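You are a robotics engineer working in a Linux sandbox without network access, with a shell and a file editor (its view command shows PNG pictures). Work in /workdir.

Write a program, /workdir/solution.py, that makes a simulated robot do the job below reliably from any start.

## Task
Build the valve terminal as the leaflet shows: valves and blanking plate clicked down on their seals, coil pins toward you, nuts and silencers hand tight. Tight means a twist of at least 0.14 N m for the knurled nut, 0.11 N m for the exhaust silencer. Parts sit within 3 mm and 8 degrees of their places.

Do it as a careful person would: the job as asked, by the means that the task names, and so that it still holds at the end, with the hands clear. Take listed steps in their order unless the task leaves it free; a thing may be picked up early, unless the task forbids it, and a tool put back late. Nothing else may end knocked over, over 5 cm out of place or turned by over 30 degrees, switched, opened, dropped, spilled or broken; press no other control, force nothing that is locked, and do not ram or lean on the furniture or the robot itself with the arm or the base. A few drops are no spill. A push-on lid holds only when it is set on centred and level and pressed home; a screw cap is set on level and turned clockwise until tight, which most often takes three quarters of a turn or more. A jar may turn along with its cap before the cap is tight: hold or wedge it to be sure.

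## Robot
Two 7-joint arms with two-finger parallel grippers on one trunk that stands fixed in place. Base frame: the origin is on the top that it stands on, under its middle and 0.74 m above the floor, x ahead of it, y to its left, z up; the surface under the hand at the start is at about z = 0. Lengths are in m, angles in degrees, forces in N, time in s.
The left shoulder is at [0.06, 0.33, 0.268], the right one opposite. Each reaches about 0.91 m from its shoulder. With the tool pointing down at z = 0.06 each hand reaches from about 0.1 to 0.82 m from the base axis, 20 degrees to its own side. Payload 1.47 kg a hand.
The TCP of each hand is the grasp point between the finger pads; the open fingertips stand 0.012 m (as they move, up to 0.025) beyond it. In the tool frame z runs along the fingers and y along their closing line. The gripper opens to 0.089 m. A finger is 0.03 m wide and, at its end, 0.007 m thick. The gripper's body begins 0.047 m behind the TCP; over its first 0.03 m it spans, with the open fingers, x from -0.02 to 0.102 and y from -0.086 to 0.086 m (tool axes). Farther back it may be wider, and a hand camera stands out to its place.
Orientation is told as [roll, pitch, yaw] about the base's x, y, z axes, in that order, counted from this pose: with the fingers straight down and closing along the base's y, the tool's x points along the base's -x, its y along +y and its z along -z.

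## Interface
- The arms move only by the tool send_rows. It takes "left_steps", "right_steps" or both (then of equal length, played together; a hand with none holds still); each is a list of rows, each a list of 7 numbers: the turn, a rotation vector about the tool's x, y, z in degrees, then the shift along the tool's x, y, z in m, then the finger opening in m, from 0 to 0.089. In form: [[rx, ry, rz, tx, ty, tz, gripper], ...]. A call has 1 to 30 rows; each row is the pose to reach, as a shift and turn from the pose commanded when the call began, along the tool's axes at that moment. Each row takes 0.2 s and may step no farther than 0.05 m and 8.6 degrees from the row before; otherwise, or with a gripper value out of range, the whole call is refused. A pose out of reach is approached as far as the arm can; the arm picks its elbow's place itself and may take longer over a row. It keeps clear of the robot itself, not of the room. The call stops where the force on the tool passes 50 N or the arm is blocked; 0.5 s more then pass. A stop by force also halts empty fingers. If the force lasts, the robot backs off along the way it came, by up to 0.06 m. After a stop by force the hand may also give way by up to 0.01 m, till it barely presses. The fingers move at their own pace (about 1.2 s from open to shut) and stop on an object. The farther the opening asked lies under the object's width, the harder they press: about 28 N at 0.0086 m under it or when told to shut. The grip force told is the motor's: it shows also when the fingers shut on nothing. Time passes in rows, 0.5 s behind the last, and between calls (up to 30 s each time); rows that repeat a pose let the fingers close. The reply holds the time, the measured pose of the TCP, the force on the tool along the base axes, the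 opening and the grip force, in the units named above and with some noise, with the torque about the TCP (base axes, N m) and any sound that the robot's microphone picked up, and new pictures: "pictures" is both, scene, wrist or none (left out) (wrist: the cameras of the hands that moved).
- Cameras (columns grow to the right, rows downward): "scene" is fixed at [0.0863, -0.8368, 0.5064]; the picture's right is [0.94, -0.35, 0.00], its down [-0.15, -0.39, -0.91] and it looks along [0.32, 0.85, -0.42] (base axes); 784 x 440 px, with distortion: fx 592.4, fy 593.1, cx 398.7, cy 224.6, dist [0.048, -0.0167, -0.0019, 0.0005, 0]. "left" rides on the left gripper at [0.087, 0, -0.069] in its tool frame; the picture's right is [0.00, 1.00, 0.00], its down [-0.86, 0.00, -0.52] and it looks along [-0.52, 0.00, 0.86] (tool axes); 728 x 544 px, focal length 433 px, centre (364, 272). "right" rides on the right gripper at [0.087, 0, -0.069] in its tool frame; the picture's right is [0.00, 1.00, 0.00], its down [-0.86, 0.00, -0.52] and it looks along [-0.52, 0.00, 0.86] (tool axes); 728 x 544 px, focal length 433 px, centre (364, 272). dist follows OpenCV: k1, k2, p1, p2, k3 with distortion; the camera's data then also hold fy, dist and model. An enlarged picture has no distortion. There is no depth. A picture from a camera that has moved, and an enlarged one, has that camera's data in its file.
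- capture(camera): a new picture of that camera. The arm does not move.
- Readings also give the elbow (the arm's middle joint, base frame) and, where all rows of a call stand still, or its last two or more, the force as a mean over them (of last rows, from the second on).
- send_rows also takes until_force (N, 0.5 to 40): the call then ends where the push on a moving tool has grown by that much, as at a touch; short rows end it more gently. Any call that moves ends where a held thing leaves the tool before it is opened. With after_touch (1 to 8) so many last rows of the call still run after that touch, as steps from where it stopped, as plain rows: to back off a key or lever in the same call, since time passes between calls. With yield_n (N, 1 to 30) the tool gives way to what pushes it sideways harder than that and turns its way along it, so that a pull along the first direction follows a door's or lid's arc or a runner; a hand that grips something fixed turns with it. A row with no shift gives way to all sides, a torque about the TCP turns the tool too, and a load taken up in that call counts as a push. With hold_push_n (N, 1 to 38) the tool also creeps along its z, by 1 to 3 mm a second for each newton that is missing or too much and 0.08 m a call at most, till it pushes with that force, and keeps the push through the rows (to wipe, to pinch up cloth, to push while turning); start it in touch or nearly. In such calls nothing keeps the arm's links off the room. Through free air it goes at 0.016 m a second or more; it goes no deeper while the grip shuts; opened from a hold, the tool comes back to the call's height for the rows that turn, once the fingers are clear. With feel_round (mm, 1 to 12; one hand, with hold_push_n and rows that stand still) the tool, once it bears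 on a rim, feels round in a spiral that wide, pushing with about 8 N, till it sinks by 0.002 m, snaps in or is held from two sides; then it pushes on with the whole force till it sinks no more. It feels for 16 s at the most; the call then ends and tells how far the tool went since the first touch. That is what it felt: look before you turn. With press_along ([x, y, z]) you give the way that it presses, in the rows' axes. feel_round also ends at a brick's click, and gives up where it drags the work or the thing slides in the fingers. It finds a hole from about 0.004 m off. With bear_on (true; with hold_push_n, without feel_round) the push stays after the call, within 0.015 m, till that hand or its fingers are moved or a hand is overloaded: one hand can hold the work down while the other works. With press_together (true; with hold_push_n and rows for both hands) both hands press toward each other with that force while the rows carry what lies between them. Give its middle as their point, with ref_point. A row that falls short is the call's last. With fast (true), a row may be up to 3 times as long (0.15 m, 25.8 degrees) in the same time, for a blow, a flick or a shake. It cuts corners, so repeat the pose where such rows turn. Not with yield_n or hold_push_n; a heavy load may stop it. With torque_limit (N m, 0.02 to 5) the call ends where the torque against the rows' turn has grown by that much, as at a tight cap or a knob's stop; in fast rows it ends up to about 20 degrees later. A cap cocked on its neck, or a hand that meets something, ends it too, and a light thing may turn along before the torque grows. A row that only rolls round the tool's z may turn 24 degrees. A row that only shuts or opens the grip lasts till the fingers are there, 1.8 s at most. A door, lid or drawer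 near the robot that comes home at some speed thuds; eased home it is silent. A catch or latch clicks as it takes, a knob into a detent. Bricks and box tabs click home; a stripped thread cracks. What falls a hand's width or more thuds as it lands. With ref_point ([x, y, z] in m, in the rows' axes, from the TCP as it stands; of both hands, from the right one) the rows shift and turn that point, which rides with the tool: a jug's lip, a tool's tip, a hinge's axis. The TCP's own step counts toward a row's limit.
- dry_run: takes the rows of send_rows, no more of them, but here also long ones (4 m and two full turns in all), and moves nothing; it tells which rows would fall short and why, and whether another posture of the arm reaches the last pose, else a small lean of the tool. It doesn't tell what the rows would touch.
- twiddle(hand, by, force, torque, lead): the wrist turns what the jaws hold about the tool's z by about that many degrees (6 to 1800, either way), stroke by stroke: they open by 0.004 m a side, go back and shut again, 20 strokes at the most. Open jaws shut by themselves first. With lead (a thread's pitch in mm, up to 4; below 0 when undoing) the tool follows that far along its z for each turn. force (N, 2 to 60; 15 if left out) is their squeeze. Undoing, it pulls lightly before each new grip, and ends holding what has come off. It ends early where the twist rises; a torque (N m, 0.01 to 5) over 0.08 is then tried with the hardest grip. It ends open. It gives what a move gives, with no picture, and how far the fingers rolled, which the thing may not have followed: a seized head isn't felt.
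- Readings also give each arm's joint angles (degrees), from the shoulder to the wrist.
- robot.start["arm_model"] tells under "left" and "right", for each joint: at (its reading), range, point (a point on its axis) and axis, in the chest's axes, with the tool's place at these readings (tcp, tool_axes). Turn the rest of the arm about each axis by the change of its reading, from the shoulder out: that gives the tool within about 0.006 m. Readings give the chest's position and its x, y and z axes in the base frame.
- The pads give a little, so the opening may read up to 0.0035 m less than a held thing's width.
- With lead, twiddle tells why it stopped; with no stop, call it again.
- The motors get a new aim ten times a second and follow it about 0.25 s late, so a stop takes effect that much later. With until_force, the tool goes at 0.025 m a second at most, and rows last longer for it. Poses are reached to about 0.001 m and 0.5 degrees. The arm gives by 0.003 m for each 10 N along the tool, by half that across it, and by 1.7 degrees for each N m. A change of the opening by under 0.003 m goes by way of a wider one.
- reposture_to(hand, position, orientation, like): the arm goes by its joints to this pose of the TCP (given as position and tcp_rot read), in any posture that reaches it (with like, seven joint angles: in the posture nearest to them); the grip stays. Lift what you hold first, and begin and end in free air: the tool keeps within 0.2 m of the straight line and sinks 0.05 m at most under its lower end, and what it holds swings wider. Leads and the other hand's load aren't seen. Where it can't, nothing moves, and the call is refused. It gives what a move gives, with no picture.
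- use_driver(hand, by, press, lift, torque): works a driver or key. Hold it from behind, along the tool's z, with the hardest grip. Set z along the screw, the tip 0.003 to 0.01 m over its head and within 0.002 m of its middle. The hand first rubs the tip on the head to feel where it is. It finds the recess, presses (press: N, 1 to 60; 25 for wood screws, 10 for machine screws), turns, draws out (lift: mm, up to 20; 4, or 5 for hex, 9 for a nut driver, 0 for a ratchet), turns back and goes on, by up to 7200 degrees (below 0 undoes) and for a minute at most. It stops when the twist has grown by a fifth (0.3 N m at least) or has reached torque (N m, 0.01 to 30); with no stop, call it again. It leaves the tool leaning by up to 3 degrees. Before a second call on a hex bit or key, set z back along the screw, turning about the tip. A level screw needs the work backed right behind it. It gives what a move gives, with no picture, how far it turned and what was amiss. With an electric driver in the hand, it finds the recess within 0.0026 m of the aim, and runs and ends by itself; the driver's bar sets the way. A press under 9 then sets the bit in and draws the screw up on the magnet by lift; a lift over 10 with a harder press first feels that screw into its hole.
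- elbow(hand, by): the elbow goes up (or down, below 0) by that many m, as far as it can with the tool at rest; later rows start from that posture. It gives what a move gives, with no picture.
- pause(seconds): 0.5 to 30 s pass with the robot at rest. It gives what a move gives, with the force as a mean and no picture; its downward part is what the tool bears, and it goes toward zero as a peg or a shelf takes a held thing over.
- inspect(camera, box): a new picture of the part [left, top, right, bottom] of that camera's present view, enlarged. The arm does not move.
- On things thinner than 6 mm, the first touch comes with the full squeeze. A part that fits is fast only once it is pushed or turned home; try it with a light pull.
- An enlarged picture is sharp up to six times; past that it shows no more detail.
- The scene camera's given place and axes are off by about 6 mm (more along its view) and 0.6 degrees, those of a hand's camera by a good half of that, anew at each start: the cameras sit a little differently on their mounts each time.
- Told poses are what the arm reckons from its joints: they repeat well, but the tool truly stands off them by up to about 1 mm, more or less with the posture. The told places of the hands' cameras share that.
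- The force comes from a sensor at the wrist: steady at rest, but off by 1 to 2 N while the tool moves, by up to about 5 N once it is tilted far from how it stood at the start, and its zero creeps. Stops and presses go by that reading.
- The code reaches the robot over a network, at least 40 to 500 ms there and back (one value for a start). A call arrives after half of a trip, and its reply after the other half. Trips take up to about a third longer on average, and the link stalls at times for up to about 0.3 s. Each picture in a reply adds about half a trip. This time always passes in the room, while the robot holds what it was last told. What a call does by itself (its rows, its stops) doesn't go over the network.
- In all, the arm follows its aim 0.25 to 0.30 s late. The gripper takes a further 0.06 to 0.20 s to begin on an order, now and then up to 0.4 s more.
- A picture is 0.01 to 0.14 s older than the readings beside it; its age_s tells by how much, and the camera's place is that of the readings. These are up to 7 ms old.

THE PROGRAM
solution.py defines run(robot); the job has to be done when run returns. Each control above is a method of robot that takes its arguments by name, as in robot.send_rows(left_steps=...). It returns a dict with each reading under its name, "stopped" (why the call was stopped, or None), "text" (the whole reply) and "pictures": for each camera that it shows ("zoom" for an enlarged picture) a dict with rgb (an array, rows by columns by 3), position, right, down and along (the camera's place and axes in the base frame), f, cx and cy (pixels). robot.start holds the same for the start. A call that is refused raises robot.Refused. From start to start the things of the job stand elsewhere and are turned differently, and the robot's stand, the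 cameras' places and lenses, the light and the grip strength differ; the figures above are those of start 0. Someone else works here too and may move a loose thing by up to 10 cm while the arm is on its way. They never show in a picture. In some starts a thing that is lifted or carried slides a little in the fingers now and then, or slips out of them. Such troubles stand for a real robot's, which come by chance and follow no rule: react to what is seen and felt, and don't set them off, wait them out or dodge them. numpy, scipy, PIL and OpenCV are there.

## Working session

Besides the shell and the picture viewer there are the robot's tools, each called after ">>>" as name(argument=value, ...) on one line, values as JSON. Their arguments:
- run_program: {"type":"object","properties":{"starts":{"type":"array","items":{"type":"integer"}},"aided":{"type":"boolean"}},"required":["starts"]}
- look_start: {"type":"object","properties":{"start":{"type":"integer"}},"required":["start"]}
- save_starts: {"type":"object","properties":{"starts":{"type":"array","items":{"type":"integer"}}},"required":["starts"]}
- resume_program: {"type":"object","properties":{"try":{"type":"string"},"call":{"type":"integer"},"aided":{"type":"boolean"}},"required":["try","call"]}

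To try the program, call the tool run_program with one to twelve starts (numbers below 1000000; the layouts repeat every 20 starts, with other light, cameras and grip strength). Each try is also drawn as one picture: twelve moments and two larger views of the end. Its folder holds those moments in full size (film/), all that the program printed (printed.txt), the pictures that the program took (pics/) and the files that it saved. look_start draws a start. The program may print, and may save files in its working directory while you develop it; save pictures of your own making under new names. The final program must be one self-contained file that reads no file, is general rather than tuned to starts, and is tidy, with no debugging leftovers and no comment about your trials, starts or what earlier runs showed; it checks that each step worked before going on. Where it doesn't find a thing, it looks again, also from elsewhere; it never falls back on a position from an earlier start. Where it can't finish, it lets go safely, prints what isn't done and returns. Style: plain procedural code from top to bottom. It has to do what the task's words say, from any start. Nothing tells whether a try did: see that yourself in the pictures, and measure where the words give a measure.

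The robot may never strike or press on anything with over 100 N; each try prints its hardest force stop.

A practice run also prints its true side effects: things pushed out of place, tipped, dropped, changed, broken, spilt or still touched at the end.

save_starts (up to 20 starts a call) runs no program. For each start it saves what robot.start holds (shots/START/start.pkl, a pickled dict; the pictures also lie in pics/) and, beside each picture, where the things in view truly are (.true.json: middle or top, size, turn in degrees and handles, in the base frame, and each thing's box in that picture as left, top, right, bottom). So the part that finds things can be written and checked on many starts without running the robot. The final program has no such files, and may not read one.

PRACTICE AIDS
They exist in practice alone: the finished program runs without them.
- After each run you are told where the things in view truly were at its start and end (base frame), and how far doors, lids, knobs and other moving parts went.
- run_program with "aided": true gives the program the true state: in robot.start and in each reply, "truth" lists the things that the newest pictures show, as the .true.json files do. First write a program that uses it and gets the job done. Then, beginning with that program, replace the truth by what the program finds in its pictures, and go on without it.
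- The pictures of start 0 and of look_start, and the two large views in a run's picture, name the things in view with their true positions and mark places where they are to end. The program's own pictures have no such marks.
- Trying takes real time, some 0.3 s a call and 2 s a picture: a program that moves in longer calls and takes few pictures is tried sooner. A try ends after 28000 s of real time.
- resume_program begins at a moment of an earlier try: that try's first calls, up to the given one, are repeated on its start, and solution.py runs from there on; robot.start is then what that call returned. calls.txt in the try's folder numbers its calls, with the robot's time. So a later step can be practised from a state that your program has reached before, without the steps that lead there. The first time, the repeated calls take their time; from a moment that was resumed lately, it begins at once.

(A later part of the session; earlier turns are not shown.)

```bash
cd /workdir; ls runs | tail -20; grep -n "pop" runs/024_*/notes.txt; cat my/n.sh; wc -l src/*
```

```text
015_start41
015_start42
015_start45
015_start49
016_start40
017_start40
018_start40
019_start40
020_start40
021_start40
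022_start40
023_start40
024_start43
024_start44
024_start47
024_start48
024_start50
024_start54
024_start56
024_start58
n () 
{ 
    awk -v a=$2 -v b=$3 '{k=substr($1,2)+0} k>=a&&k<=b' runs/$1/notes.txt | grep -v -E "   again |rejected" | cut -c1-${4:-190}
}
  138 src/a_geom.py
  127 src/b_models.py
  188 src/c_fit.py
  246 src/d_scene.py
  211 src/e_move.py
  241 src/f_stock.py
  187 src/g_plan.py
  371 src/h_job.py
 1709 total
```

```bash
cd /workdir; cat src/h_job.py
```

```text
# ---------------------------------------------------------------- handling one part

SQUEEZE = {"seal": 6.0}
# How far above its seat a part first meets the pins, the stem or the port.
ENTRY = {"seal": 12, "blank": 8, "valve": 8, "coil": 36, "nut": 9, "silencer": 11}
# The torque to tighten to (N m) and the length of the thread.
THREADS = {"nut": (0.2, 7.5), "silencer": (0.18, 5.0)}
LEAD, SNUG = 1.25, 0.07


def holding(cell, hand, width):
    return cell["reading"][hand + "_gripper_force"] > 4 and max(1, width - 5) < opening(cell, hand) < width + 3


def heard(cell, sound):
    return any(row.startswith("heard") and sound in row for row in cell["reading"]["text"].splitlines())


def measure_held(cell, part, view, sliding):
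    """Find how the part sits in the fingers. Tells whether the picture bears that out."""
    tool, kind, fingers = view["fingers"][1], part["kind"], [view["fingers"]]
    views = [dict(view, open=np.ones_like(view["open"]))]
    guesses = [(*sweep(views, SHAPES[kind], tool @ part["held"], lattice(1.5, 0.5, tool[:3, :2].T), 0.6, fingers),
                [3, 1, 0.1, 0.2, 0.3])]
    for tilt in (0, -6, 6, -12, 12) if sliding else ():
        pose = moved(tool @ part["held"], tool @ shift(z=15), [0, 0, 0, 0, tilt, 0])
        score, pose = sweep(views, SHAPES[kind], pose, lattice(12, 1, tool[:3, 0:3:2].T), 0.6, fingers)
        guesses.append((0.9 * score, pose, [5, 1, 5, 0.5, 10]))
    _, pose, freedom = max(guesses, key=first)
    pose, share = refine(views, SHAPES[kind], pose, np.array(freedom + [2 * (SYMMETRY[kind] > 1)]), (1.5, 1, 0.6), fingers, tool)
    note("held", share, likeness(views, kind, pose, fingers), "change", (inverse(tool) @ pose)[:3, 3] - part["held"][:3, 3], rotation_vector(inverse(tool) @ pose @ inverse(part["held"])), [g[0] for g in guesses])  #dbg
    part["held"] = inverse(tool) @ pose
    return share > 0.45 and likeness(views, kind, pose, fingers) > 0.6


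def back_away(cell, hand, width):
    """Open the fingers a little and draw the hand back from what it held."""
    set_grip(cell, hand, width + 7)
    glide(cell, hand, cell["aim"][hand] @ shift(z=-20), 8)
    glide(cell, hand, cell["aim"][hand] @ shift(z=-45))


def comes_free(cell, hand):
    """Raise what the hand grips a little, with no more than a light pull. Tells whether it came along."""
    return glide(cell, hand, shift(z=12) @ cell["aim"][hand], 1.3, until_force=9)


def approach(cell, part, plan):
    """Go to the part and look at it once more. Gives the pose to grip it in, or None if it isn't as planned."""
    hand, planned = plan["hand"], part["pose"]
    cell["grip"][hand] = min(WIDE, plan["width"] + PLAY)
    arrived = travel(cell, hand, stand_off(planned @ plan["grasp"], cell["grip"][hand]))
    view = look(cell, hand)
    take_stock(cell, [view], part)
    seen = any(other is part for other in cell["parts"])
    note("close look", arrived, seen, (part["pose"] - planned)[:3, 3], angle_between(planned, part["pose"]), truth_gap(cell, part["kind"], part["pose"]))  #dbg
    take = part["pose"] @ plan["grasp"]
    if not (arrived and seen) or apart(planned, part["pose"]) > 6 or angle_between(planned, part["pose"]) > 8:
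        return None
    if clearance(obstacles(cell, part), take, gripper_boxes(cell["grip"][hand])) < -2:
        return None
    return shift(*(cell["aim"][hand] - view["fingers"][1])[:3, 3]) @ take


def started(part, plan):
    """Whether the part already stands on its pins, stem or port."""
    return plan["direct"] and in_line(part["kind"], part["pose"], plan["goal"], ENTRY[part["kind"]] + 1)


def pick_up(cell, part, plan, take):
    """Grip the part and, unless it is started on its seat, lift it. Tells whether the hand holds it."""
    hand, above = plan["hand"], cell["aim"][plan["hand"]]
    if not glide(cell, hand, take, 5, until_force=7) and not plan["rough"]:
        if np.linalg.norm((cell["aim"][hand] - take)[:3, 3]) > 3:
            glide(cell, hand, above)
            return False
    set_grip(cell, hand, 0 if plan["rough"] else plan["width"] - SQUEEZE.get(part["kind"], 10.0))
    part["held"] = inverse(plan["grasp"])
    if plan["rough"]:
        plan["width"] = opening(cell, hand) + 1
    elif holding(cell, hand, plan["width"]):
        view = look(cell, hand)
        part["held"][2, 3] = (inverse(view["fingers"][1]) @ part["pose"])[2, 3]
        measure_held(cell, part, view, False)
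    if holding(cell, hand, plan["width"]):
        if started(part, plan) or comes_free(cell, hand) and glide(cell, hand, above, 15):
            return True
    note("no hold", opening(cell, hand))  #dbg
    back_away(cell, hand, max(plan["width"], opening(cell, hand)))
    return False


def as_seen(cell, view, seat, others):
    """Where this view shows the seat, going by the edges of the manifold and the mounted parts near it."""
    things = [(SHAPES["manifold"], cell["manifold"])]
    things += [(SHAPES[part["kind"]], part["pose"]) for part in cell["parts"] if part["mounted"]]
    edges = np.vstack([np.c_[apply(pose, shape["edges"][:, :3]),
                             (shape["edges"][:, 3:12].reshape(-1, 3) @ pose[:3, :3].T).reshape(-1, 9),
                             shape["edges"][:, 12]] for shape, pose in things])
    near = np.linalg.norm(edges[:, :2] - seat[:2, 3], axis=1) < (24 if seat[2, 3] > 50 else 65)
    marks = {"edges": edges[near], "corners": seat[None, :3, 3],
             "planes": [planes @ inverse(pose) for shape, pose in things for planes in shape["planes"]]}
    _, error = sweep([view], marks, np.eye(4), lattice(3, 0.5), 0.6, others)
    error, share = refine([view], marks, error, np.array([3, 3, 0.3, 0, 0, 0]), (1.2, 0.8, 0.6), others)
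    note("marks", share, error[:3, 3])  #dbg
    return error @ seat if share > 0.4 else seat


def aim(cell, part, plan):
    """Bring the held part right above its goal, by what the camera shows of both. Gives the goal as seen, or None."""
    hand, kind, goal = plan["hand"], part["kind"], plan["goal"]
    moved_on = travel(cell, hand, shift(z=ENTRY[kind] + 22) @ goal @ inverse(part["held"]), part)
    for attempt in range(5):
        if not (moved_on and holding(cell, hand, plan["width"])):
            return None
        view = look(cell, hand)
        if not measure_held(cell, part, view, True) and plan["direct"]:
            return None
        now = view["fingers"][1] @ part["held"]
        if plan["direct"] and attempt < 2:
            goal = as_seen(cell, view, plan["goal"], [view["fingers"], (SHAPES[kind], now)])
        note("off", (now - goal)[:3, 3], rotation_vector(now @ inverse(goal)))  #dbg
        over = shift(z=ENTRY[kind] + 6) @ goal
        straight = angle_between(now, over) < (1.5 if attempt else 0.7)
        if attempt == 4 or straight and attempt and apart(now, over) < (0.5 if plan["direct"] else 3):
            break
        gain = 0.6 if attempt and apart(now, over) < 1.5 else 1.0
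        change = shift(*gain * (over - now)[:3, 3]) if straight else over @ inverse(now)
        moved_on = glide(cell, hand, change @ cell["aim"][hand], 5)
    return goal


def height_above(cell, hand, part, goal):
    return (tool_pose(cell, hand) @ part["held"] - goal)[2, 3]


def lower(cell, hand, part, goal, force, beyond):
    """Lower the part toward the goal, and so far beyond it, until it bears."""
    glide(cell, hand, shift(z=-height_above(cell, hand, part, goal) - beyond) @ cell["aim"][hand], 1.5, until_force=force)
    note("lowered", (tool_pose(cell, hand) @ part["held"] - goal)[:3, 3], cell["reading"][hand + "_contact_force"])  #dbg


def feel_in(cell, hand, force):
    send(cell, hand, [cell["aim"][hand]] * 3, hold_push_n=force, feel_round=3)
    cell["aim"][hand] = tool_pose(cell, hand)


def slide_on(cell, part, plan, goal):
    """Thread a seal onto its pins or a coil onto its stem. Tells whether it went on."""
    hand, release = plan["hand"], shift(z=plan["short"]) @ goal
    lower(cell, hand, part, release, 5, 2)
    if height_above(cell, hand, part, release) > 2.5 and holding(cell, hand, plan["width"]):
        feel_in(cell, hand, 8)
        note("felt", (tool_pose(cell, hand) @ part["held"] - goal)[:3, 3])  #dbg
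        glide(cell, hand, shift(z=max(0, -1 - height_above(cell, hand, part, release))) @ cell["aim"][hand], 3)
    return height_above(cell, hand, part, release) < 2.5


def click_down(cell, part, plan, goal):
    """Press a valve or the blanking plate onto its seal. Tells whether it latched."""
    hand = plan["hand"]
    lower(cell, hand, part, goal, 10, 5)
    for force in (15, 25):
        if not heard(cell, "snap") and holding(cell, hand, plan["width"]):
            feel_in(cell, hand, force)
            note("felt", (tool_pose(cell, hand) @ part["held"] - goal)[:3, 3])  #dbg
    return heard(cell, "snap") or height_above(cell, hand, part, goal) < 1.5 and not comes_free(cell, hand)


def upside_down(cell, part, plan):
    """Change the plan for a nut that slides down its stem without taking the thread: it is to be turned over."""
    for _, end in goals(obstacles(cell, part), part, plan, plan["goal"], free_spots(cell, plan["hand"], part)):
        if not end["direct"]:
            plan.update(end, rest=end["rest"] @ OVER["nut"])
            note("UPSIDE DOWN", plan["goal"])  #dbg
            return


def start_thread(cell, part, plan, goal):
    """Set a nut or silencer on its thread and turn it under a light push. Tells whether the thread took."""
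    hand, width, (_, length) = plan["hand"], plan["width"], THREADS[part["kind"]]
    lower(cell, hand, part, goal, 3.5, 0)
    if height_above(cell, hand, part, goal) > length + 2.5 and holding(cell, hand, width):
        feel_in(cell, hand, 4)
        note("felt", (tool_pose(cell, hand) @ part["held"] - goal)[:3, 3])  #dbg
    if height_above(cell, hand, part, goal) > length + 3 or not holding(cell, hand, width):
        return False
    axis = cell["aim"][hand] @ shift(*part["held"][:2, 3])
    sweep_left = 150 + SIDE[hand] * cell["reading"][hand + "_joint angles"][6]
    send(cell, hand, [moved(cell["aim"][hand], axis, [0, 0, 0, 0, 0, angle]) for angle in np.arange(8, sweep_left, 8)][:27],
         hold_push_n=3, torque_limit=SNUG)
    cell["aim"][hand][2, 3] = tool_pose(cell, hand)[2, 3]
    height = height_above(cell, hand, part, goal)
    note("first", height, cell["reading"][hand + "_contact_force"])  #dbg
    if part["kind"] == "nut" and height < 3 and comes_free(cell, hand):
        upside_down(cell, part, plan)
        return False
    return height < length + 1.5 and holding(cell, hand, width)


def turn_back(cell, hand, pose, width):
    """Let go and turn to this pose, with the fingers barely open so that they pass the neighbours."""
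    cell["grip"][hand] = width + 5
    send(cell, hand, [cell["aim"][hand]] + line(hand, cell["aim"][hand], pose, 10, 20), fast=True)


def screw_tight(cell, part, plan, goal):
    """Run a nut or silencer down in half turns, then tighten it. Tells whether it came tight."""
    hand, width, (torque, _) = plan["hand"], plan["width"], THREADS[part["kind"]]
    if not start_thread(cell, part, plan, goal):
        return False
    height = goal[2, 3] + {"nut": 4, "silencer": 33}[part["kind"]] + tip_reach(width)
    axis = shift(*apply(cell["aim"][hand], (part["held"][0, 3], 0, 0))[:2], height)
    stroke = [axis @ turn(z=bearing(hand, axis) + 270 - angle) @ DOWN @ shift(z=LEAD * angle / 360)
              for angle in range(0, 181, 20)]
    # The fingers open wide after the tightening, so it has to end with them across the row of valves.
    across = min((axis @ turn(z=heading(cell["manifold"]) + angle) @ DOWN for angle in (-55, 125)),
                 key=lambda pose: abs(wrist_roll(hand, pose) - 40))
    torques = [share * torque for share in (1, 1, 1, 0.87, 0.87, 0.77)]
    for _ in range(24):
        turn_back(cell, hand, stroke[0], width)
        set_grip(cell, hand, width - 4)
        if not (torques and holding(cell, hand, width)):
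            break
        if not send(cell, hand, stroke, fast=True, torque_limit=SNUG):
            turn_back(cell, hand, across, width)
            command(cell, "twiddle", hand=hand, by=30, torque=torques.pop(0))
            cell["aim"][hand], cell["grip"][hand] = tool_pose(cell, hand), opening(cell, hand)
            note("twiddle", _, extra(cell["reading"]), opening(cell, hand), across @ DOWN, tool_pose(cell, hand) @ DOWN)  #dbg
            if "rose to the torque" in cell["reading"]["text"]:
                return True
    return False


FASTEN = {"seal": slide_on, "coil": slide_on, "valve": click_down, "blank": click_down,
          "nut": screw_tight, "silencer": screw_tight}


def sits(cell, view, part, seat):
    """Whether the view shows the part on its seat."""
    kind, others = part["kind"], nearby(known_things(cell, part), seat[:3, 3])
    seat = as_seen(cell, view, seat, [(SHAPES[kind], seat)])
    _, pose = sweep([view], SHAPES[kind], seat, lattice(2, 0.5), 0.6, others)
    pose, share = refine([view], SHAPES[kind], pose, np.array([3, 3, 0.5, 2, 2, 5 * (SYMMETRY[kind] > 1)]), (1.5, 1, 0.7), others)
    note("sits", share, likeness([view], kind, pose, others), (pose - seat)[:3, 3], rotation_vector(pose @ inverse(seat)), truth_near(cell, kind, middle_of(kind, seat)))  #dbg
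    return (share > 0.35 and apart(pose, seat) < 2.2 and angle_between(pose, seat) < 6
            and likeness([view], kind, pose, others) > 0.6)


def set_aside(cell, part, plan):
    """Put what the hand holds down on a free spot, just as it is held."""
    hand, width, cloud, now = plan["hand"], plan["width"], obstacles(cell, part), cell["aim"][plan["hand"]]
    low = shift(*-now[:2, 3], -lowest(now, gripper_boxes(width))) @ now
    leave = min((spot @ turn(z=angle) @ low for spot in free_spots(cell, hand, part) for angle in range(0, 360, 30)),
                key=lambda pose: strain(hand, pose) + crowding(cloud, [pose, pose @ shift(z=-65)], width, WIDE)
                + apart(pose, now) / 100 + angle_between(pose, now) / 90)
    if travel(cell, hand, shift(z=60) @ leave, part):
        glide(cell, hand, leave, 3, until_force=4)
    note("set aside", cell["aim"][hand] @ DOWN)  #dbg


def put_down(cell, part, plan, goal):
    lower(cell, plan["hand"], part, goal, 4, 3)
    return True


def deliver(cell, part, plan):
    """Carry the held part to its goal and leave it there. Tells whether it is where the plan wanted it."""
    hand, width, placed = plan["hand"], plan["width"], False
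    for attempt in range(0 if plan["rough"] else 3):
        place = FASTEN[part["kind"]] if plan["direct"] else put_down
        goal = plan["goal"] if started(part, plan) and not attempt else aim(cell, part, plan)
        placed = goal is not None and place(cell, part, plan, goal)
        if placed or not holding(cell, hand, width):
            break
        if not comes_free(cell, hand):
            set_grip(cell, hand, width + 7)
            break
    if not placed and holding(cell, hand, opening(cell, hand)):
        set_aside(cell, part, plan)
    back_away(cell, hand, max(width, opening(cell, hand) - 4))
    if placed and plan["direct"] and not sits(cell, look(cell, hand), part, plan["rest"]):
        return any(sits(cell, view, part, plan["rest"]) for view in look_round(cell, plan["rest"][:3, 3], 180))
    return placed


def next_move(cell, parts, seat, failed):
    """The first of these parts that can be taken, and the plan for it."""
    for hand in SIDE:
        if twisted(cell, hand):
            park(cell, hand)
    for part in parts:
        plan = choose_plan(cell, part, seat, failed)
        if plan:
            return part, plan
    return None, None


def install(cell, kind, colour, seat):
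    """Fetch a part of this sort and mount it on the seat. Tells whether that worked."""
    failed = []
    for _ in range(20):
        for entry in itertools.islice(cell["missing"], 4):
            search(cell, *entry)
        cell["missing"].clear()
        if not loose_parts(cell, kind, colour):
            search_everywhere(cell, kind, colour)
        parts = sorted(loose_parts(cell, kind, colour), key=lambda part: apart(part["pose"], seat))
        if parts and kind in SLIDES and in_line(kind, parts[0]["pose"], seat, 2.5):
            parts[0].update(pose=seat, mounted=True)
            return True
        part, plan = next_move(cell, parts, seat, failed)
        if plan is None:
            return False
        take = approach(cell, part, plan)
        held = take is not None and pick_up(cell, part, plan, take)
        if not held:
            failed.append(part["pose"] @ plan["grasp"])
        if held and deliver(cell, part, plan):
            part.update(pose=plan["rest"], mounted=plan["direct"])
            if part["mounted"]:
                return True
        elif take is not None:
            forget(cell, part, cell["aim"][plan["hand"]][:3, 3])
    return False


# ---------------------------------------------------------------- the job

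STATIONS = {"yellow": 2, "green": 1, "red": -1, "blue": -2}


def steps():
    """The leaflet's steps in order: the part, its colour and its seat on the manifold."""
    valves = [(colour, PITCH * station) for colour, station in STATIONS.items()]
    return ([("seal", "orange", shift(0, PITCH * station, DECK)) for station in range(2, -3, -1)]
            + [("blank", "grey", shift(0, 0, 34.4))]
            + [("valve", colour, shift(0, y, 34.4)) for colour, y in valves]
            + [("coil", "black", shift(9, y, 64.4)) for _, y in valves]
            + [("nut", "grey", shift(9, y, 91.3)) for _, y in valves]
            + [("silencer", "brown", shift(0, y, 19.3)) for y in (122, -122)])


def out_of_place(cell):
    """The mounted parts that a last look round doesn't show on their seats. The seals are covered by now."""
    views = [view for y in (-70, 70) for view in look_round(cell, apply(cell["manifold"], (0, y, 0)), 190)]
    return [(part["kind"], part["colour"], part["pose"]) for part in cell["parts"]
            if part["kind"] != "seal" and not any(sits(cell, view, part, part["pose"]) for view in views)]


def run(robot):
    cell = {"robot": robot, "reading": robot.start, "parts": [], "fixed": [(SHAPES["robot"], np.eye(4))],
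            "clutter": np.zeros((0, 3)), "backdrop": {}, "before": None, "missing": [],
            "mount": dict.fromkeys(SIDE, np.eye(4)), "tint": dict.fromkeys(SIDE), "grip": dict.fromkeys(SIDE, WIDE)}
    cell["aim"] = {hand: tool_pose(cell, hand) for hand in SIDE}
    left = steps()
    left, resumed = resume(cell, left)  #dbg
    if resumed or survey(cell):  #dbg if survey(cell):
        while left:
            kind, colour, seat = left[0]
            checkpoint(cell, left)  #dbg
            if colour not in HUES and not any(part["mounted"] for part in cell["parts"] if part["kind"] == kind):
                picture_terminal(cell)
            if not install(cell, kind, colour, cell["manifold"] @ seat):
                break
            left.pop(0)
        note("LAST LOOK")  #dbg
        left = left or out_of_place(cell)
    for hand in SIDE:
        park(cell, hand)
    print("Not done: " + ", ".join(f"{colour} {kind}" for kind, colour, _ in left) if left else "The terminal is built.")
```

```bash
cd /workdir; . my/n.sh; grep -n "STEP\|step" runs/024_start58/notes.txt | tail -12; n 024_start58 640 900 230
```

```text
#642    > stopped in row 8 (left hand): the torque grew by the amount asked; the commanded pose is now the measured one
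#644 twiddle 11 [fingers rolled: 11.0 strokes: 2 stopped: the twist at the wrist rose to the torque asked for] 28.4 <397.6 -153.0 120.4 y125> <398.5 -153.0 119.8 y106>
#648 marks 0.69 [-0.75 -0.66 -0.02]
#648 sits 0.81 1.0 [0.10 -0.01 0.15] [2.1 0.52 0.00] 
#648 ===== 18 silencer brown t 1245.8 real 1920
#651 plan right direct 1.1 w 19.6 <467.2 -128.4 0.0 y-0> <467.2 -128.4 59.2 y-40> <389.4 42.3 78.5 y-26> <389.4 42.3 19.3 y14> 0
#653 close look True True [-0.73 0.63 0.00] 0.00 
#656 held 0.75 1.0 change [0.47 -0.28 0.01] [0.00 -0.01 0.00] [0.40]
#660 held 0.75 1.0 change [0.01 -0.04 0.01] [0.01 -0.01 0.00] [0.44 0.43 0.39 0.43 0.36 0.38]
#660 marks 0.49 [2.3 -1.5 -0.01]
#660 off [-7.1 2.3 32.7] [0.22 0.15 0.25]
#662 held 0.68 1.0 change [10.0 0.04 -0.63] [-0.08 14.8 -0.01] [0.43 0.42 0.39 0.39 0.35 0.43]
#662 marks 0.58 [2.6 -2.1 0.06]
#662 off [-9.0 5.1 17.5] [6.9 13.4 0.24]
#664 held 0.72 1.0 change [-5.0 0.01 -0.47] [-0.02 -10.2 0.00] [0.39 0.37 0.40 0.36 0.39 0.34]
#664 off [4.1 -2.5 19.3] [-4.6 -9.0 0.26]
#666 held 0.77 1.0 change [0.04 0.13 -0.00] [-0.01 -0.00 -0.00] [0.46 0.41 0.42 0.39 0.39 0.40]
#666 off [-0.09 0.67 16.8] [-0.17 -0.19 -0.04]
#668 held 0.72 1.0 change [-0.00 0.07 -0.00] [-0.02 -0.01 0.00] [0.45 0.40 0.44 0.38 0.40 0.37]
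#668 off [0.09 -0.78 16.4] [-0.19 -0.23 -0.07]
#669 lowered [0.58 -0.81 11.6] [-0.10 -0.40 0.40]
#670    > the right tool went since the first touch: [0.0003, -0.0032, 0.0]
#670 felt [1.1 -3.5 11.6]
#673 held 0.71 1.0 change [-0.04 0.08 -0.00] [-0.00 0.01 0.00] [0.45 0.41 0.44 0.39 0.39 0.36]
#673 marks 0.35 [1.4 0.77 0.01]
#673 off [-1.7 -0.25 31.3] [-0.24 0.16 1.3]
#675 held 0.83 1.0 change [0.07 -0.06 -0.00] [0.00 0.02 0.00] [0.47 0.42 0.43 0.38 0.39 0.44]
#675 marks 0.45 [0.77 2.5 0.03]
#675 off [-1.1 -1.8 16.7] [0.19 -0.13 0.29]
#677 held 0.75 1.0 change [-0.11 -0.01 -0.00] [0.01 0.00 -0.00] [0.47 0.42 0.44 0.39 0.40 0.36]
#677 off [0.25 -0.11 17.4] [0.22 -0.11 0.25]
#678 lowered [0.65 -0.38 11.5] [0.00 -0.20 0.00]
#679    > the right tool went since the first touch: [0.0001, -0.0028, -0.0001]
#679 felt [1.2 -3.2 11.4]
#682 held 0.67 1.0 change [-0.03 0.06 -0.00] [0.01 -0.00 0.00] [0.45 0.40 0.44 0.37 0.39 0.37]
#682 marks 0.37 [0.96 2.3 0.02]
#682 off [-2.1 -0.25 31.5] [-0.23 0.33 0.90]
#684 held 0.76 1.0 change [0.09 0.03 -0.00] [0.00 0.03 -0.00] [0.48 0.43 0.44 0.39 0.39 0.44]
#684 marks 0.46 [1.6 -0.25 0.03]
#684 off [-2.4 0.57 16.7] [0.24 0.12 -0.13]
#686 held 0.73 1.0 change [-0.10 0.09 -0.00] [-0.00 -0.01 -0.00] [0.46 0.42 0.43 0.38 0.39 0.39]
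#686 off [0.08 0.19 16.9] [0.24 0.07 -0.14]
#687 lowered [1.8 0.03 11.4] [-0.10 -0.40 0.30]
#688    > the right tool went since the first touch: [0.0002, -0.0023, 0.0001]
#688 felt [2.2 -2.4 11.5]
#691 set aside <337.0 169.7 58.7 y-27 l5>
#700 found silencer brown 0.56 <341.6 166.8 -0.0 y-0> True
#706 examined silencer [341.6 166.8 36.0] 0.53 <341.4 166.6 0.0 y-0> 
#707 plan right direct 0.07 w 19.6 <341.4 166.6 0.0 y-0> <341.4 166.6 59.2 y-20> <389.4 42.3 78.5 y-26> <389.4 42.3 19.3 y-6> 0
#709 close look True True [-0.94 0.58 0.00] 0.00 
#712 held 0.84 1.0 change [0.93 0.09 0.01] [0.01 0.02 -0.00] [0.43]
#716 held 0.94 1.0 change [-4.3 -0.23 3.1] [0.16 -0.64 0.00] [0.43 0.48 0.41 0.43 0.39 0.42]
#716 marks 0.37 [1.4 2.2 -0.02]
#716 off [3.2 -2.0 29.4] [-0.43 -0.28 0.28]
#718 held 0.94 1.0 change [0.08 -0.00 -0.00] [0.02 0.03 0.00] [0.55 0.50 0.42 0.47 0.40 0.45]
#718 marks 0.56 [3.0 -2.3 0.01]
#718 off [-2.9 1.9 17.3] [-0.42 -0.28 0.29]
#720 held 0.95 1.0 change [-0.05 -0.02 0.00] [0.01 0.01 -0.00] [0.56 0.50 0.42 0.41 0.40 0.46]
#720 off [-0.05 0.01 17.0] [-0.44 -0.26 0.28]
#721 lowered [0.20 0.62 2.1] [-0.60 -0.20 0.10]
#722 first 1.3 [-6.4 5.4 2.0]
#740    > stopped in row 10 (right hand): the torque grew by the amount asked; the commanded pose is now the measured one
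#742 twiddle 5 [fingers rolled: 18.0 strokes: 2 stopped: the twist at the wrist rose to the torque asked for] 29.2 <392.5 40.6 77.5 y-55> <390.5 41.4 77.6 y-78>
#746 marks 0.39 [0.21 -1.6 0.09]
#746 sits 0.88 1.0 [-0.20 -0.22 -0.06] [-0.58 0.48 -0.00] 
#746 ===== 19 silencer brown t 1479.3 real 2249
#747 plan right direct 0.00 w 19.6 <491.1 -222.4 0.0 y-0> <491.1 -222.4 59.2 y-60> <389.4 -201.7 78.5 y-54> <389.4 -201.7 19.3 y6> 0
#749 close look True True [-1.2 -0.35 0.00] 0.00 
#752 held 0.79 1.0 change [-0.25 0.05 0.01] [-0.02 -0.03 0.00] [0.45]
#756 held 0.79 1.0 change [-0.07 -0.08 0.01] [-0.02 -0.03 0.00] [0.44 0.43 0.37 0.37 0.37 0.36]
#756 marks 0.78 [-0.24 0.80 0.27]
#756 off [0.31 -1.2 32.8] [0.12 0.02 0.31]
#758 held 0.88 1.0 change [-0.25 -0.04 0.01] [-0.01 -0.07 0.00] [0.44 0.43 0.36 0.41 0.34 0.41]
#758 marks 0.70 [0.83 -0.03 0.03]
#758 off [-0.64 0.85 17.5] [0.08 -0.04 0.29]
#760 held 0.85 1.0 change [0.02 0.07 0.01] [-0.01 -0.07 -0.00] [0.44 0.42 0.35 0.41 0.34 0.40]
#760 off [-0.10 0.53 16.7] [0.02 -0.07 0.26]
#762 held 0.89 1.0 change [-0.19 0.03 0.01] [-0.01 -0.07 -0.00] [0.44 0.41 0.34 0.41 0.34 0.40]
#762 off [-0.02 0.39 16.7] [-0.04 -0.12 0.28]
#763 lowered [-0.11 0.19 4.3] [-0.20 -0.30 0.00]
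#764 first 3.5 [-0.80 -0.20 0.30]
#779    > stopped in row 10 (right hand): the torque grew by the amount asked; the commanded pose is now the measured one
#781 twiddle 4 [fingers rolled: 1.0 strokes: 2 stopped: the twist at the wrist rose to the torque asked for] 29.2 <390.3 -201.6 77.5 y-55> <390.1 -201.6 77.4 y-67>
#785 marks 0.67 [0.44 0.10 -0.01]
#785 sits 0.84 1.0 [-0.40 0.09 -0.12] [-0.11 0.08 0.00] 
#785 LAST LOOK
#797 marks 0.43 [1.4 0.95 0.22]
#797 sits 0.65 1.0 [1.2 0.49 -0.12] [-0.08 -0.55 -1.0] 
#797 marks 0.43 [1.9 0.77 0.01]
#797 sits 0.84 1.0 [-1.7 -0.07 -0.01] [1.1 -0.71 -1.5] 
#797 marks 0.54 [0.08 0.56 -0.17]
#797 sits 0.73 1.0 [-0.13 -0.36 0.11] [-0.59 -0.57 -0.73] 
#797 marks 0.55 [0.18 0.25 -0.03]
#797 sits 0.63 1.0 [-0.16 2.4 0.15] [3.2 -1.0 -1.7] 
#797 marks 0.70 [0.24 0.04 0.22]
#797 sits 0.80 1.0 [0.18 0.13 -0.30] [-0.01 -0.82 -1.3] 
#797 marks 0.38 [2.8 0.42 -0.00]
#797 sits 0.41 1.0 [-1.2 1.5 -0.02] [1.3 0.08 0.78] 
#797 marks 0.63 [0.44 0.73 -0.03]
#797 sits 0.87 1.0 [0.27 -0.43 -0.05] [-0.09 -0.33 -1.2] 
#797 marks 0.60 [0.35 0.06 -0.08]
#797 sits 0.82 1.0 [-0.13 0.32 -0.31] [-0.37 0.64 -2.8] 
#797 marks 0.52 [0.04 0.07 0.02]
#797 sits 0.64 1.0 [-0.06 1.1 0.03] [2.5 0.17 -1.8] 
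#797 marks 0.56 [-0.25 0.41 0.04]
#797 sits 0.84 1.0 [0.40 -0.09 -0.13] [-0.12 -0.54 -0.00] 
#797 marks 0.59 [0.37 0.08 -0.09]
#797 sits 0.59 1.0 [-0.36 0.11 0.09] [0.31 -1.5 0.00] 
#797 marks 0.68 [0.35 0.57 0.02]
#797 sits 0.61 1.0 [-0.52 -0.50 0.08] [0.23 -1.1 0.00] 
#797 marks 0.49 [0.01 -0.06 -0.01]
#797 sits 0.61 1.0 [-0.46 -0.03 0.08] [-0.28 -1.3 -0.00] 
#797 marks 0.32 [3.1 0.33 -0.00]
#797 sits 0.43 1.0 [2.2 -1.2 0.02] [0.34 -0.20 0.00] 
#797 marks 0.48 [0.68 0.22 0.02]
#797 sits 0.24 1.0 [1.4 -2.6 0.00] [-0.31 -0.00 -0.00] 
#797 marks 0.28 [-0.11 -3.0 0.02]
#797 sits 0.28 1.0 [2.2 -0.39 0.03] [-0.99 -0.17 0.00] 
#797 marks 0.39 [0.76 -0.68 -0.00]
#797 sits 0.40 1.0 [0.81 -0.78 0.02] [0.16 0.02 -0.00] 
#797 marks 0.57 [0.08 0.57 0.02]
#797 sits 0.57 1.0 [-0.02 0.52 -0.24] [-0.30 0.09 1.2] 
#797 marks 0.51 [2.3 1.3 -0.01]
#797 sits 0.76 1.0 [-1.5 0.43 -0.00] [-0.09 -0.06 0.00] 
```

```bash
cd /workdir; cat src/e_move.py; cat my/dbg.py; ls runs/024_start58
```

```text
# ---------------------------------------------------------------- moving the arms

SIDE = {"left": 1, "right": -1}
SHOULDER = {"left": shift(60, 330), "right": shift(60, -330)}
DOWN = np.diag([-1.0, 1.0, -1.0, 1.0])
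CAMERA = shift(86.6, 0, -69.8) @ turn(y=-31.15) @ turn(z=90)
WIDE = 89.0
HEADROOM = 80.0
REST_JOINTS = [-60, -5, 0, 114, 0, 71, 0]
# The room round each arm's column and shoulder that the robot keeps its hands out of.
ARM_ROOM = np.vstack([circle(75 if z < 200 else 100, z, 60, y) for z in range(0, 520, 10) for y in (-330, 330)])


def tool_pose(cell, hand):
    pose = shift(*np.multiply(cell["reading"][hand + "_position"], 1000))
    pose[:3, :3] = Rotation.from_euler("xyz", cell["reading"][hand + "_tcp_rot"], degrees=True).as_matrix()
    return pose @ DOWN


def opening(cell, hand):
    return 1000 * cell["reading"][hand + "_gripper_width"]


def bearing(hand, pose):
    x, y = pose[:2, 3] - SHOULDER[hand][:2, 3]
    return np.degrees(np.arctan2(y, x))


def wrist_roll(hand, pose):
    """How far the tool is turned about the upright from the middle of the wrist's range."""
    flat = pose @ DOWN
    return wrap(np.degrees(np.arctan2(flat[1, 0] - flat[0, 1], flat[0, 0] + flat[1, 1])) - bearing(hand, pose) - 180)


def line(hand, start, end, step=45.0, swing=8.0):
    """Poses on the straight way to the end, turning the way round that the wrist can follow."""
    yaw0, yaw1 = (wrist_roll(hand, pose) + bearing(hand, pose) + 180 for pose in (start, end))
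    tilt0, tilt1 = rotation_vector(start @ DOWN @ turn(z=-yaw0)), rotation_vector(end @ DOWN @ turn(z=-yaw1))
    way = end[:3, 3] - start[:3, 3]
    count = int(max(np.linalg.norm(way) / step, (abs(yaw1 - yaw0) + 1.5 * np.linalg.norm(tilt1 - tilt0)) / swing)) + 1
    return [shift(*(start[:3, 3] + t * way)) @ turn(*(tilt0 + t * (tilt1 - tilt0)))
            @ turn(z=yaw0 + t * (yaw1 - yaw0)) @ DOWN for t in np.arange(1, count + 1) / count]


def rows_for(cell, hand, poses):
    back, last, rows = inverse(cell["aim"][hand]), np.zeros(3), []
    for pose in poses:
        short = rotation_vector(back @ pose)
        long = short - 360 * unit(short)
        last = short if np.linalg.norm(short - last) <= np.linalg.norm(long - last) else long
        rows.append([float(x) for x in (*last, *(back @ pose)[:3, 3] / 1000, cell["grip"][hand] / 1000)])
    return {hand + "_steps": rows}


def command(cell, control, **arguments):
    """Use one of the robot's controls and keep its readings. Tells whether the robot took the call."""
    try:
        cell["reading"] = getattr(cell["robot"], control)(**arguments)
    except cell["robot"].Refused as refusal:  #dbg except cell["robot"].Refused:
        note("REFUSED", control, refusal)  #dbg
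        return False
    return True


def send(cell, hand, poses, **options):
    """Lead the tool through these poses. Tells whether it came to the last one without a stop."""
    for i in range(0, len(poses), 30):
        if not command(cell, "send_rows", **rows_for(cell, hand, poses[i:i + 30]), **options):
            return False
        cell["aim"][hand], reached = poses[i:i + 30][-1], tool_pose(cell, hand)
        trace(cell, hand, options)  #dbg
        astray = np.linalg.norm((reached - cell["aim"][hand])[:3, 3]) > 8 or angle_between(reached, cell["aim"][hand]) > 4
        if cell["reading"]["stopped"] or astray:
            cell["aim"][hand] = reached
            return False
    return True


def glide(cell, hand, pose, step=20.0, **options):
    return send(cell, hand, line(hand, cell["aim"][hand], pose, step), **options)


def set_grip(cell, hand, width):
    rows = 2 + int(abs(width - opening(cell, hand)) / 14)
    cell["grip"][hand] = float(np.clip(width, 0, WIDE))
    send(cell, hand, [cell["aim"][hand]] * rows)


def clearance(cloud, pose, boxes):
    """The least distance, up to 15 mm, between the points and the boxes that ride with the pose."""
    local = pose[:3, :3].T @ (cloud - pose[:3, 3]).T
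    for axis in range(3):
        local = local[:, (local[axis] > boxes[:, axis].min() - 15) & (local[axis] < boxes[:, axis].max() + 15)]
    beyond = np.maximum(boxes[:, :, :1] - local, local - boxes[:, :, 1:])
    return (np.linalg.norm(np.maximum(beyond, 0), axis=1) + np.minimum(beyond.max(1), 0)).min(initial=15.0)


def lowest(pose, boxes):
    return pose[2, 3] + (boxes * pose[2, :3, None]).min(2).sum(1).min()


def known_things(cell, without=None):
    return cell["fixed"] + [(SHAPES[part["kind"]], part["pose"]) for part in cell["parts"] if part is not without]


def obstacles(cell, without=None):
    skins = [apply(pose, shape["skin"]) for shape, pose in known_things(cell, without)]
    return np.vstack([cell["clutter"], ARM_ROOM] + skins)


def detours(hand, start, end):
    """Lists of stops between two poses: none, one on an arc round the shoulder, or one over the middle of the bench."""
    way = [start] + line(hand, start, end, 10, 5)
    halfway, radii = way[len(way) // 2], [apart(pose, SHOULDER[hand]) for pose in way]
    arc = SHOULDER[hand] @ turn(z=(bearing(hand, start) + bearing(hand, end)) / 2) @ shift(360)
    choices = [[], [shift(*(arc - halfway)[:2, 3]) @ halfway], [shift(330 - halfway[0, 3]) @ halfway]]
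    return choices[1:] if min(radii) < min(radii[0], radii[-1], 280) - 15 else choices


def route(hand, start, end, cloud, boxes):
    """The corners of a way up, across and down that keeps clear of the obstacles."""
    best = np.inf, None
    for lift in (0, 20, 40, 70, 120, 200):
        one, other = (shift(z=max(0, HEADROOM + lift - lowest(pose, boxes))) @ pose for pose in (start, end))
        for detour in detours(hand, one, other):
            stops, cost = [start, one, *detour, other, end], lift / 4 + 10 * len(detour)
            for pose in (pose for a, b in zip(stops, stops[1:]) for pose in line(hand, a, b, 25, 15)):
                if cost < best[0] and lowest(pose, boxes) > HEADROOM - 15:
                    cost += max(0, 12 - clearance(cloud, pose, boxes)) ** 3 / 10
            best = min(best, (cost, stops), key=first)
    return best[1]


def travel(cell, hand, end, load=None):
    """Bring the tool to this pose through free air; the load is the part that it holds."""
    boxes = gripper_boxes(max(cell["grip"][hand], opening(cell, hand)))
    if load:
        boxes = with_load(boxes, load["kind"], load["held"])
    stops = route(hand, cell["aim"][hand], end, obstacles(cell, load), boxes)
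    legs = [line(hand, a, b, 45, 14) + [b] for a, b in zip(stops, stops[1:]) if not np.allclose(a, b)]
    return send(cell, hand, sum(legs, []) + [end], fast=True)


def with_load(boxes, kind, held):
    corners = apply(held, SHAPES[kind]["corners"])
    return np.vstack([boxes, [np.c_[corners.min(0), corners.max(0)]]])


def in_reach(cell, hand, stops):
    stops = [cell["aim"][hand]] + stops
    poses = [pose for a, b in zip(stops, stops[1:]) if not np.allclose(a, b) for pose in line(hand, a, b, 250, 60)]
    try:
        text = cell["robot"].dry_run(**rows_for(cell, hand, poses[:30]))["text"]
    except cell["robot"].Refused as refusal:  #dbg except cell["robot"].Refused:
        note("dry run refused", refusal)  #dbg
        return False
    if "fall short" in text: note("dry", text[:260].replace("\n", " "))  #dbg
    return "fall short" not in text


def rest_pose(hand):
    return SHOULDER[hand] @ turn(z=60 * SIDE[hand]) @ shift(450, 0, 280) @ turn(z=180) @ DOWN


def twisted(cell, hand):
    joints = cell["reading"][hand + "_joint angles"]
    return abs(joints[0]) > 140 or abs(joints[2]) > 100 or abs(joints[4]) > 70


def parked(cell, hand):
    return apart(cell["aim"][hand], rest_pose(hand)) < 20


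def park(cell, hand):
    """Put the arm out to its side, with its elbow up."""
    pose = rest_pose(hand)
    if not parked(cell, hand):
        travel(cell, hand, pose)
    if np.abs(np.subtract(cell["reading"][hand + "_joint angles"], REST_JOINTS)).max() > 35:
        command(cell, "reposture_to", hand=hand, position=list(pose[:3, 3] / 1000), orientation=[0, 0, heading(pose)],
                like=REST_JOINTS)
        cell["aim"][hand] = tool_pose(cell, hand)


def unwind(cell, hand):
    """Turn the wrist away from the nearer end of its range."""
    way = SIDE[hand] * np.sign(cell["reading"][hand + "_joint angles"][6])
    send(cell, hand, [cell["aim"][hand] @ turn(z=way * angle) for angle in (15, 30, 45, 60)])


def give_way(cell, hand):
    """Clear the bench for this hand."""
    other = "right" if hand == "left" else "left"
    if not parked(cell, other):
        park(cell, other)


def look(cell, hand):
    picture = cell["robot"].capture(camera=hand)["pictures"][hand]
    told = shift(*np.multiply(picture["position"], 1000))
    told[:3, :3] = Rotation.from_matrix(np.transpose([picture[axis] for axis in ("right", "down", "along")])).as_matrix()
    rgb = np.asarray(picture["rgb"], np.uint8)
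    view = {"rgb": rgb, "bytes": rgb.tobytes(), "told": told, "pose": told @ cell["mount"][hand], "f": picture["f"],
            "centre": np.array([picture["cx"], picture["cy"]]) - 0.5, "tint": cell["tint"][hand],
            "open": np.ones(rgb.shape[:2], bool)}
    view["fingers"] = finger_shape(opening(cell, hand)), told @ inverse(CAMERA)
    view["open"] = ~outline_mask(view, [view["fingers"]], 3)
    keep(cell, hand, view)  #dbg
    return view




# ---- development helpers
import pickle, time, os, sys
CALLS = [0]; CAP = [7500]
RESUME = None
def fmt(x):
    if isinstance(x, np.ndarray) and x.shape == (4, 4):
        return "<%.1f %.1f %.1f y%.0f%s>" % (*x[:3, 3], heading(x), " l%.0f" % lean(x) if lean(x) > 1 else "")
    if isinstance(x, (np.ndarray, list, tuple)):
        return "[" + " ".join(fmt(v) for v in x) + "]"
    if isinstance(x, (float, np.floating)):
        return "%.2f" % x if abs(x) < 1 else "%.1f" % x
    return str(x)
def note(*a):
    with open("notes.txt", "a") as f: print("#%d" % CALLS[0], *[fmt(x) for x in a], file=f)
def extra(r):
    return [l for l in r["text"].split("\n") if l.strip() and not l.startswith(("left_", "right_", "chest", "time_s", "left joints", "right joints")) and "stops so far" not in l]
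def trace(cell, hand, options):
    r = cell["reading"]
    with open("trace.txt", "a") as f:
        print(CALLS[0], r["time_s"], hand, fmt(tool_pose(cell, hand) @ DOWN), fmt((tool_pose(cell, hand) - cell["aim"][hand])[:3, 3]), "w", fmt(opening(cell, hand)), r[hand + "_gripper_force"], "F", fmt(r[hand + "_contact_force"]), "J", [round(j) for j in r[hand + "_joint angles"]], options, extra(r), file=f)
    e = [l for l in extra(r) if not ("until_force" in options and "as much as was asked" in l)]
    if e: note("   >", " | ".join(e)[:300])
def keep(cell, hand, view):
    pickle.dump(dict({k: v for k, v in view.items() if k in ("told", "pose", "f", "centre", "tint")}, hand=hand, tool=view["fingers"][1], width=opening(cell, hand), cell=plain(cell)), open("v%03d.pkl" % CALLS[0], "wb"))
def plain(cell):
    c = {k: v for k, v in cell.items() if k not in ("robot", "reading", "parts", "fixed", "backdrop", "before")}
    c["clutter"] = c["clutter"].astype(np.float16)
    c["parts"] = [{k: v for k, v in p.items() if k != "seen in"} for p in cell["parts"]]
    c["fixed"] = [([k for k in SHAPES if SHAPES[k] is s][0], p) for s, p in cell["fixed"]]
    return c
NAMES = {'seal': 'seal plate', 'valve': 'switching valve', 'blank': 'blanking plate', 'coil': 'solenoid coil', 'nut': 'knurled nut', 'silencer': 'exhaust silencer'}
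def truth_gap(cell, kind, pose):
    T = cell["reading"].get("truth") or []
    T = T["things"] if isinstance(T, dict) else T
    c = apply(pose, [-3 * (kind == "coil"), 0, 0])
    g = [np.r_[np.array(t["centre"][:2]), t["foot_top_z"][0]] * 1000 - c for t in T if t["name"] == NAMES[kind] and "foot_top_z" in t]
    g = [x for x in g if np.linalg.norm(x) < 25]
    return "truth" + fmt(min(g, key=np.linalg.norm)) if g else ""
def truth_near(cell, kind, place):
    T = LAST[0].get("truth") or []
    T = T["things"] if isinstance(T, dict) else T
    T = [t for t in T if t["name"] == NAMES[kind] and np.linalg.norm(np.array(t["centre"]) * 1000 - place) < 60]
    t = min(T, key=lambda t: np.linalg.norm(np.array(t["centre"]) * 1000 - place), default=None)
    return "TRUE %s y%s t%s" % ([round(x * 1000) for x in t["centre"]], t.get("yaw", -90) + 90, t.get("tilt")) if t else ""
LAST = [{}]
def checkpoint(cell, left):
    note("=====", 20 - len(left), left[0][0], left[0][1], "t", cell["reading"]["time_s"], "real %.0f" % (time.time() - T0))
    pickle.dump((plain(cell), len(left), CALLS[0]), open("cp%02d.pkl" % (20 - len(left)), "wb"))
class Counted:
    def __init__(self, robot): self.r = robot; self.Refused = robot.Refused
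    def __getattr__(self, name):
        def call(**k):
            CALLS[0] += 1
            if time.time() - T0 > CAP[0]: note("FAILED", "time cap"); raise RuntimeError("development time cap")
            r = getattr(self.r, name)(**k)
            if name == "capture": LAST[0] = r
            return r
        return call
def resume(cell, left):
    global T0
    T0 = time.time()
    cell["robot"] = Counted(cell["robot"])
    if RESUME is None:
        return left, False
    c, n, CALLS[0] = pickle.loads(RESUME)
    c["fixed"] = [(SHAPES[k], p) for k, p in c["fixed"]]; c["clutter"] = c["clutter"].astype(float)
    cell.update(c)
    cell["reading"] = cell["robot"].pause(seconds=0.5)
    return left[-n:], True
calls.txt
cp00.pkl
cp01.pkl
cp02.pkl
cp03.pkl
cp04.pkl
cp05.pkl
cp06.pkl
cp07.pkl
cp08.pkl
cp09.pkl
cp10.pkl
cp11.pkl
cp12.pkl
cp13.pkl
cp14.pkl
cp15.pkl
cp16.pkl
cp17.pkl
cp18.pkl
cp19.pkl
film
film.png
notes.txt
pics
printed.txt
solution.py
trace.txt
v006.pkl
v008.pkl
v010.pkl
v012.pkl
v014.pkl
v016.pkl
v018.pkl
v021.pkl
v023.pkl
v025.pkl
v027.pkl
v029.pkl
v031.pkl
v034.pkl
v037.pkl
v041.pkl
v043.pkl
v045.pkl
v050.pkl
v053.pkl
v056.pkl
v060.pkl
v062.pkl
v064.pkl
v066.pkl
v068.pkl
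v073.pkl
v076.pkl
v079.pkl
v083.pkl
v085.pkl
v090.pkl
v093.pkl
v096.pkl
v100.pkl
v102.pkl
v104.pkl
v106.pkl
v111.pkl
v114.pkl
v117.pkl
v121.pkl
v123.pkl
v125.pkl
v127.pkl
v129.pkl
v134.pkl
v136.pkl
v138.pkl
v140.pkl
v144.pkl
v147.pkl
v151.pkl
v154.pkl
v156.pkl
v159.pkl
v161.pkl
v163.pkl
v165.pkl
v173.pkl
v175.pkl
v177.pkl
v179.pkl
v181.pkl
v183.pkl
v186.pkl
v189.pkl
v193.pkl
v195.pkl
v197.pkl
v200.pkl
v203.pkl
v205.pkl
v213.pkl
v215.pkl
v217.pkl
v219.pkl
v221.pkl
v223.pkl
v226.pkl
v229.pkl
v233.pkl
v236.pkl
v238.pkl
v241.pkl
v243.pkl
v248.pkl
v251.pkl
v254.pkl
v258.pkl
v260.pkl
v266.pkl
v269.pkl
v272.pkl
v276.pkl
v278.pkl
v280.pkl
v282.pkl
v288.pkl
v291.pkl
v294.pkl
v298.pkl
v300.pkl
v302.pkl
v308.pkl
v312.pkl
v315.pkl
v319.pkl
v321.pkl
v327.pkl
v329.pkl
v331.pkl
v333.pkl
v338.pkl
v341.pkl
v345.pkl
v347.pkl
v352.pkl
v357.pkl
v360.pkl
v364.pkl
v366.pkl
v368.pkl
v373.pkl
v376.pkl
v379.pkl
v383.pkl
v385.pkl
v390.pkl
v393.pkl
v396.pkl
v400.pkl
v402.pkl
v407.pkl
v409.pkl
v411.pkl
v413.pkl
v416.pkl
v419.pkl
v423.pkl
v425.pkl
v427.pkl
v473.pkl
v476.pkl
v479.pkl
v483.pkl
v485.pkl
v487.pkl
v536.pkl
v539.pkl
v542.pkl
v546.pkl
v548.pkl
v589.pkl
v593.pkl
v596.pkl
v602.pkl
v604.pkl
v648.pkl
v653.pkl
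v656.pkl
v660.pkl
v662.pkl
v664.pkl
v666.pkl
v668.pkl
v673.pkl
v675.pkl
v677.pkl
v682.pkl
v684.pkl
v686.pkl
v696.pkl
v698.pkl
v700.pkl
v702.pkl
v704.pkl
v706.pkl
v709.pkl
v712.pkl
v716.pkl
v718.pkl
v720.pkl
v746.pkl
v749.pkl
v752.pkl
v756.pkl
v758.pkl
v760.pkl
v762.pkl
v785.pkl
v787.pkl
v789.pkl
v791.pkl
v793.pkl
v795.pkl
v797.pkl
```

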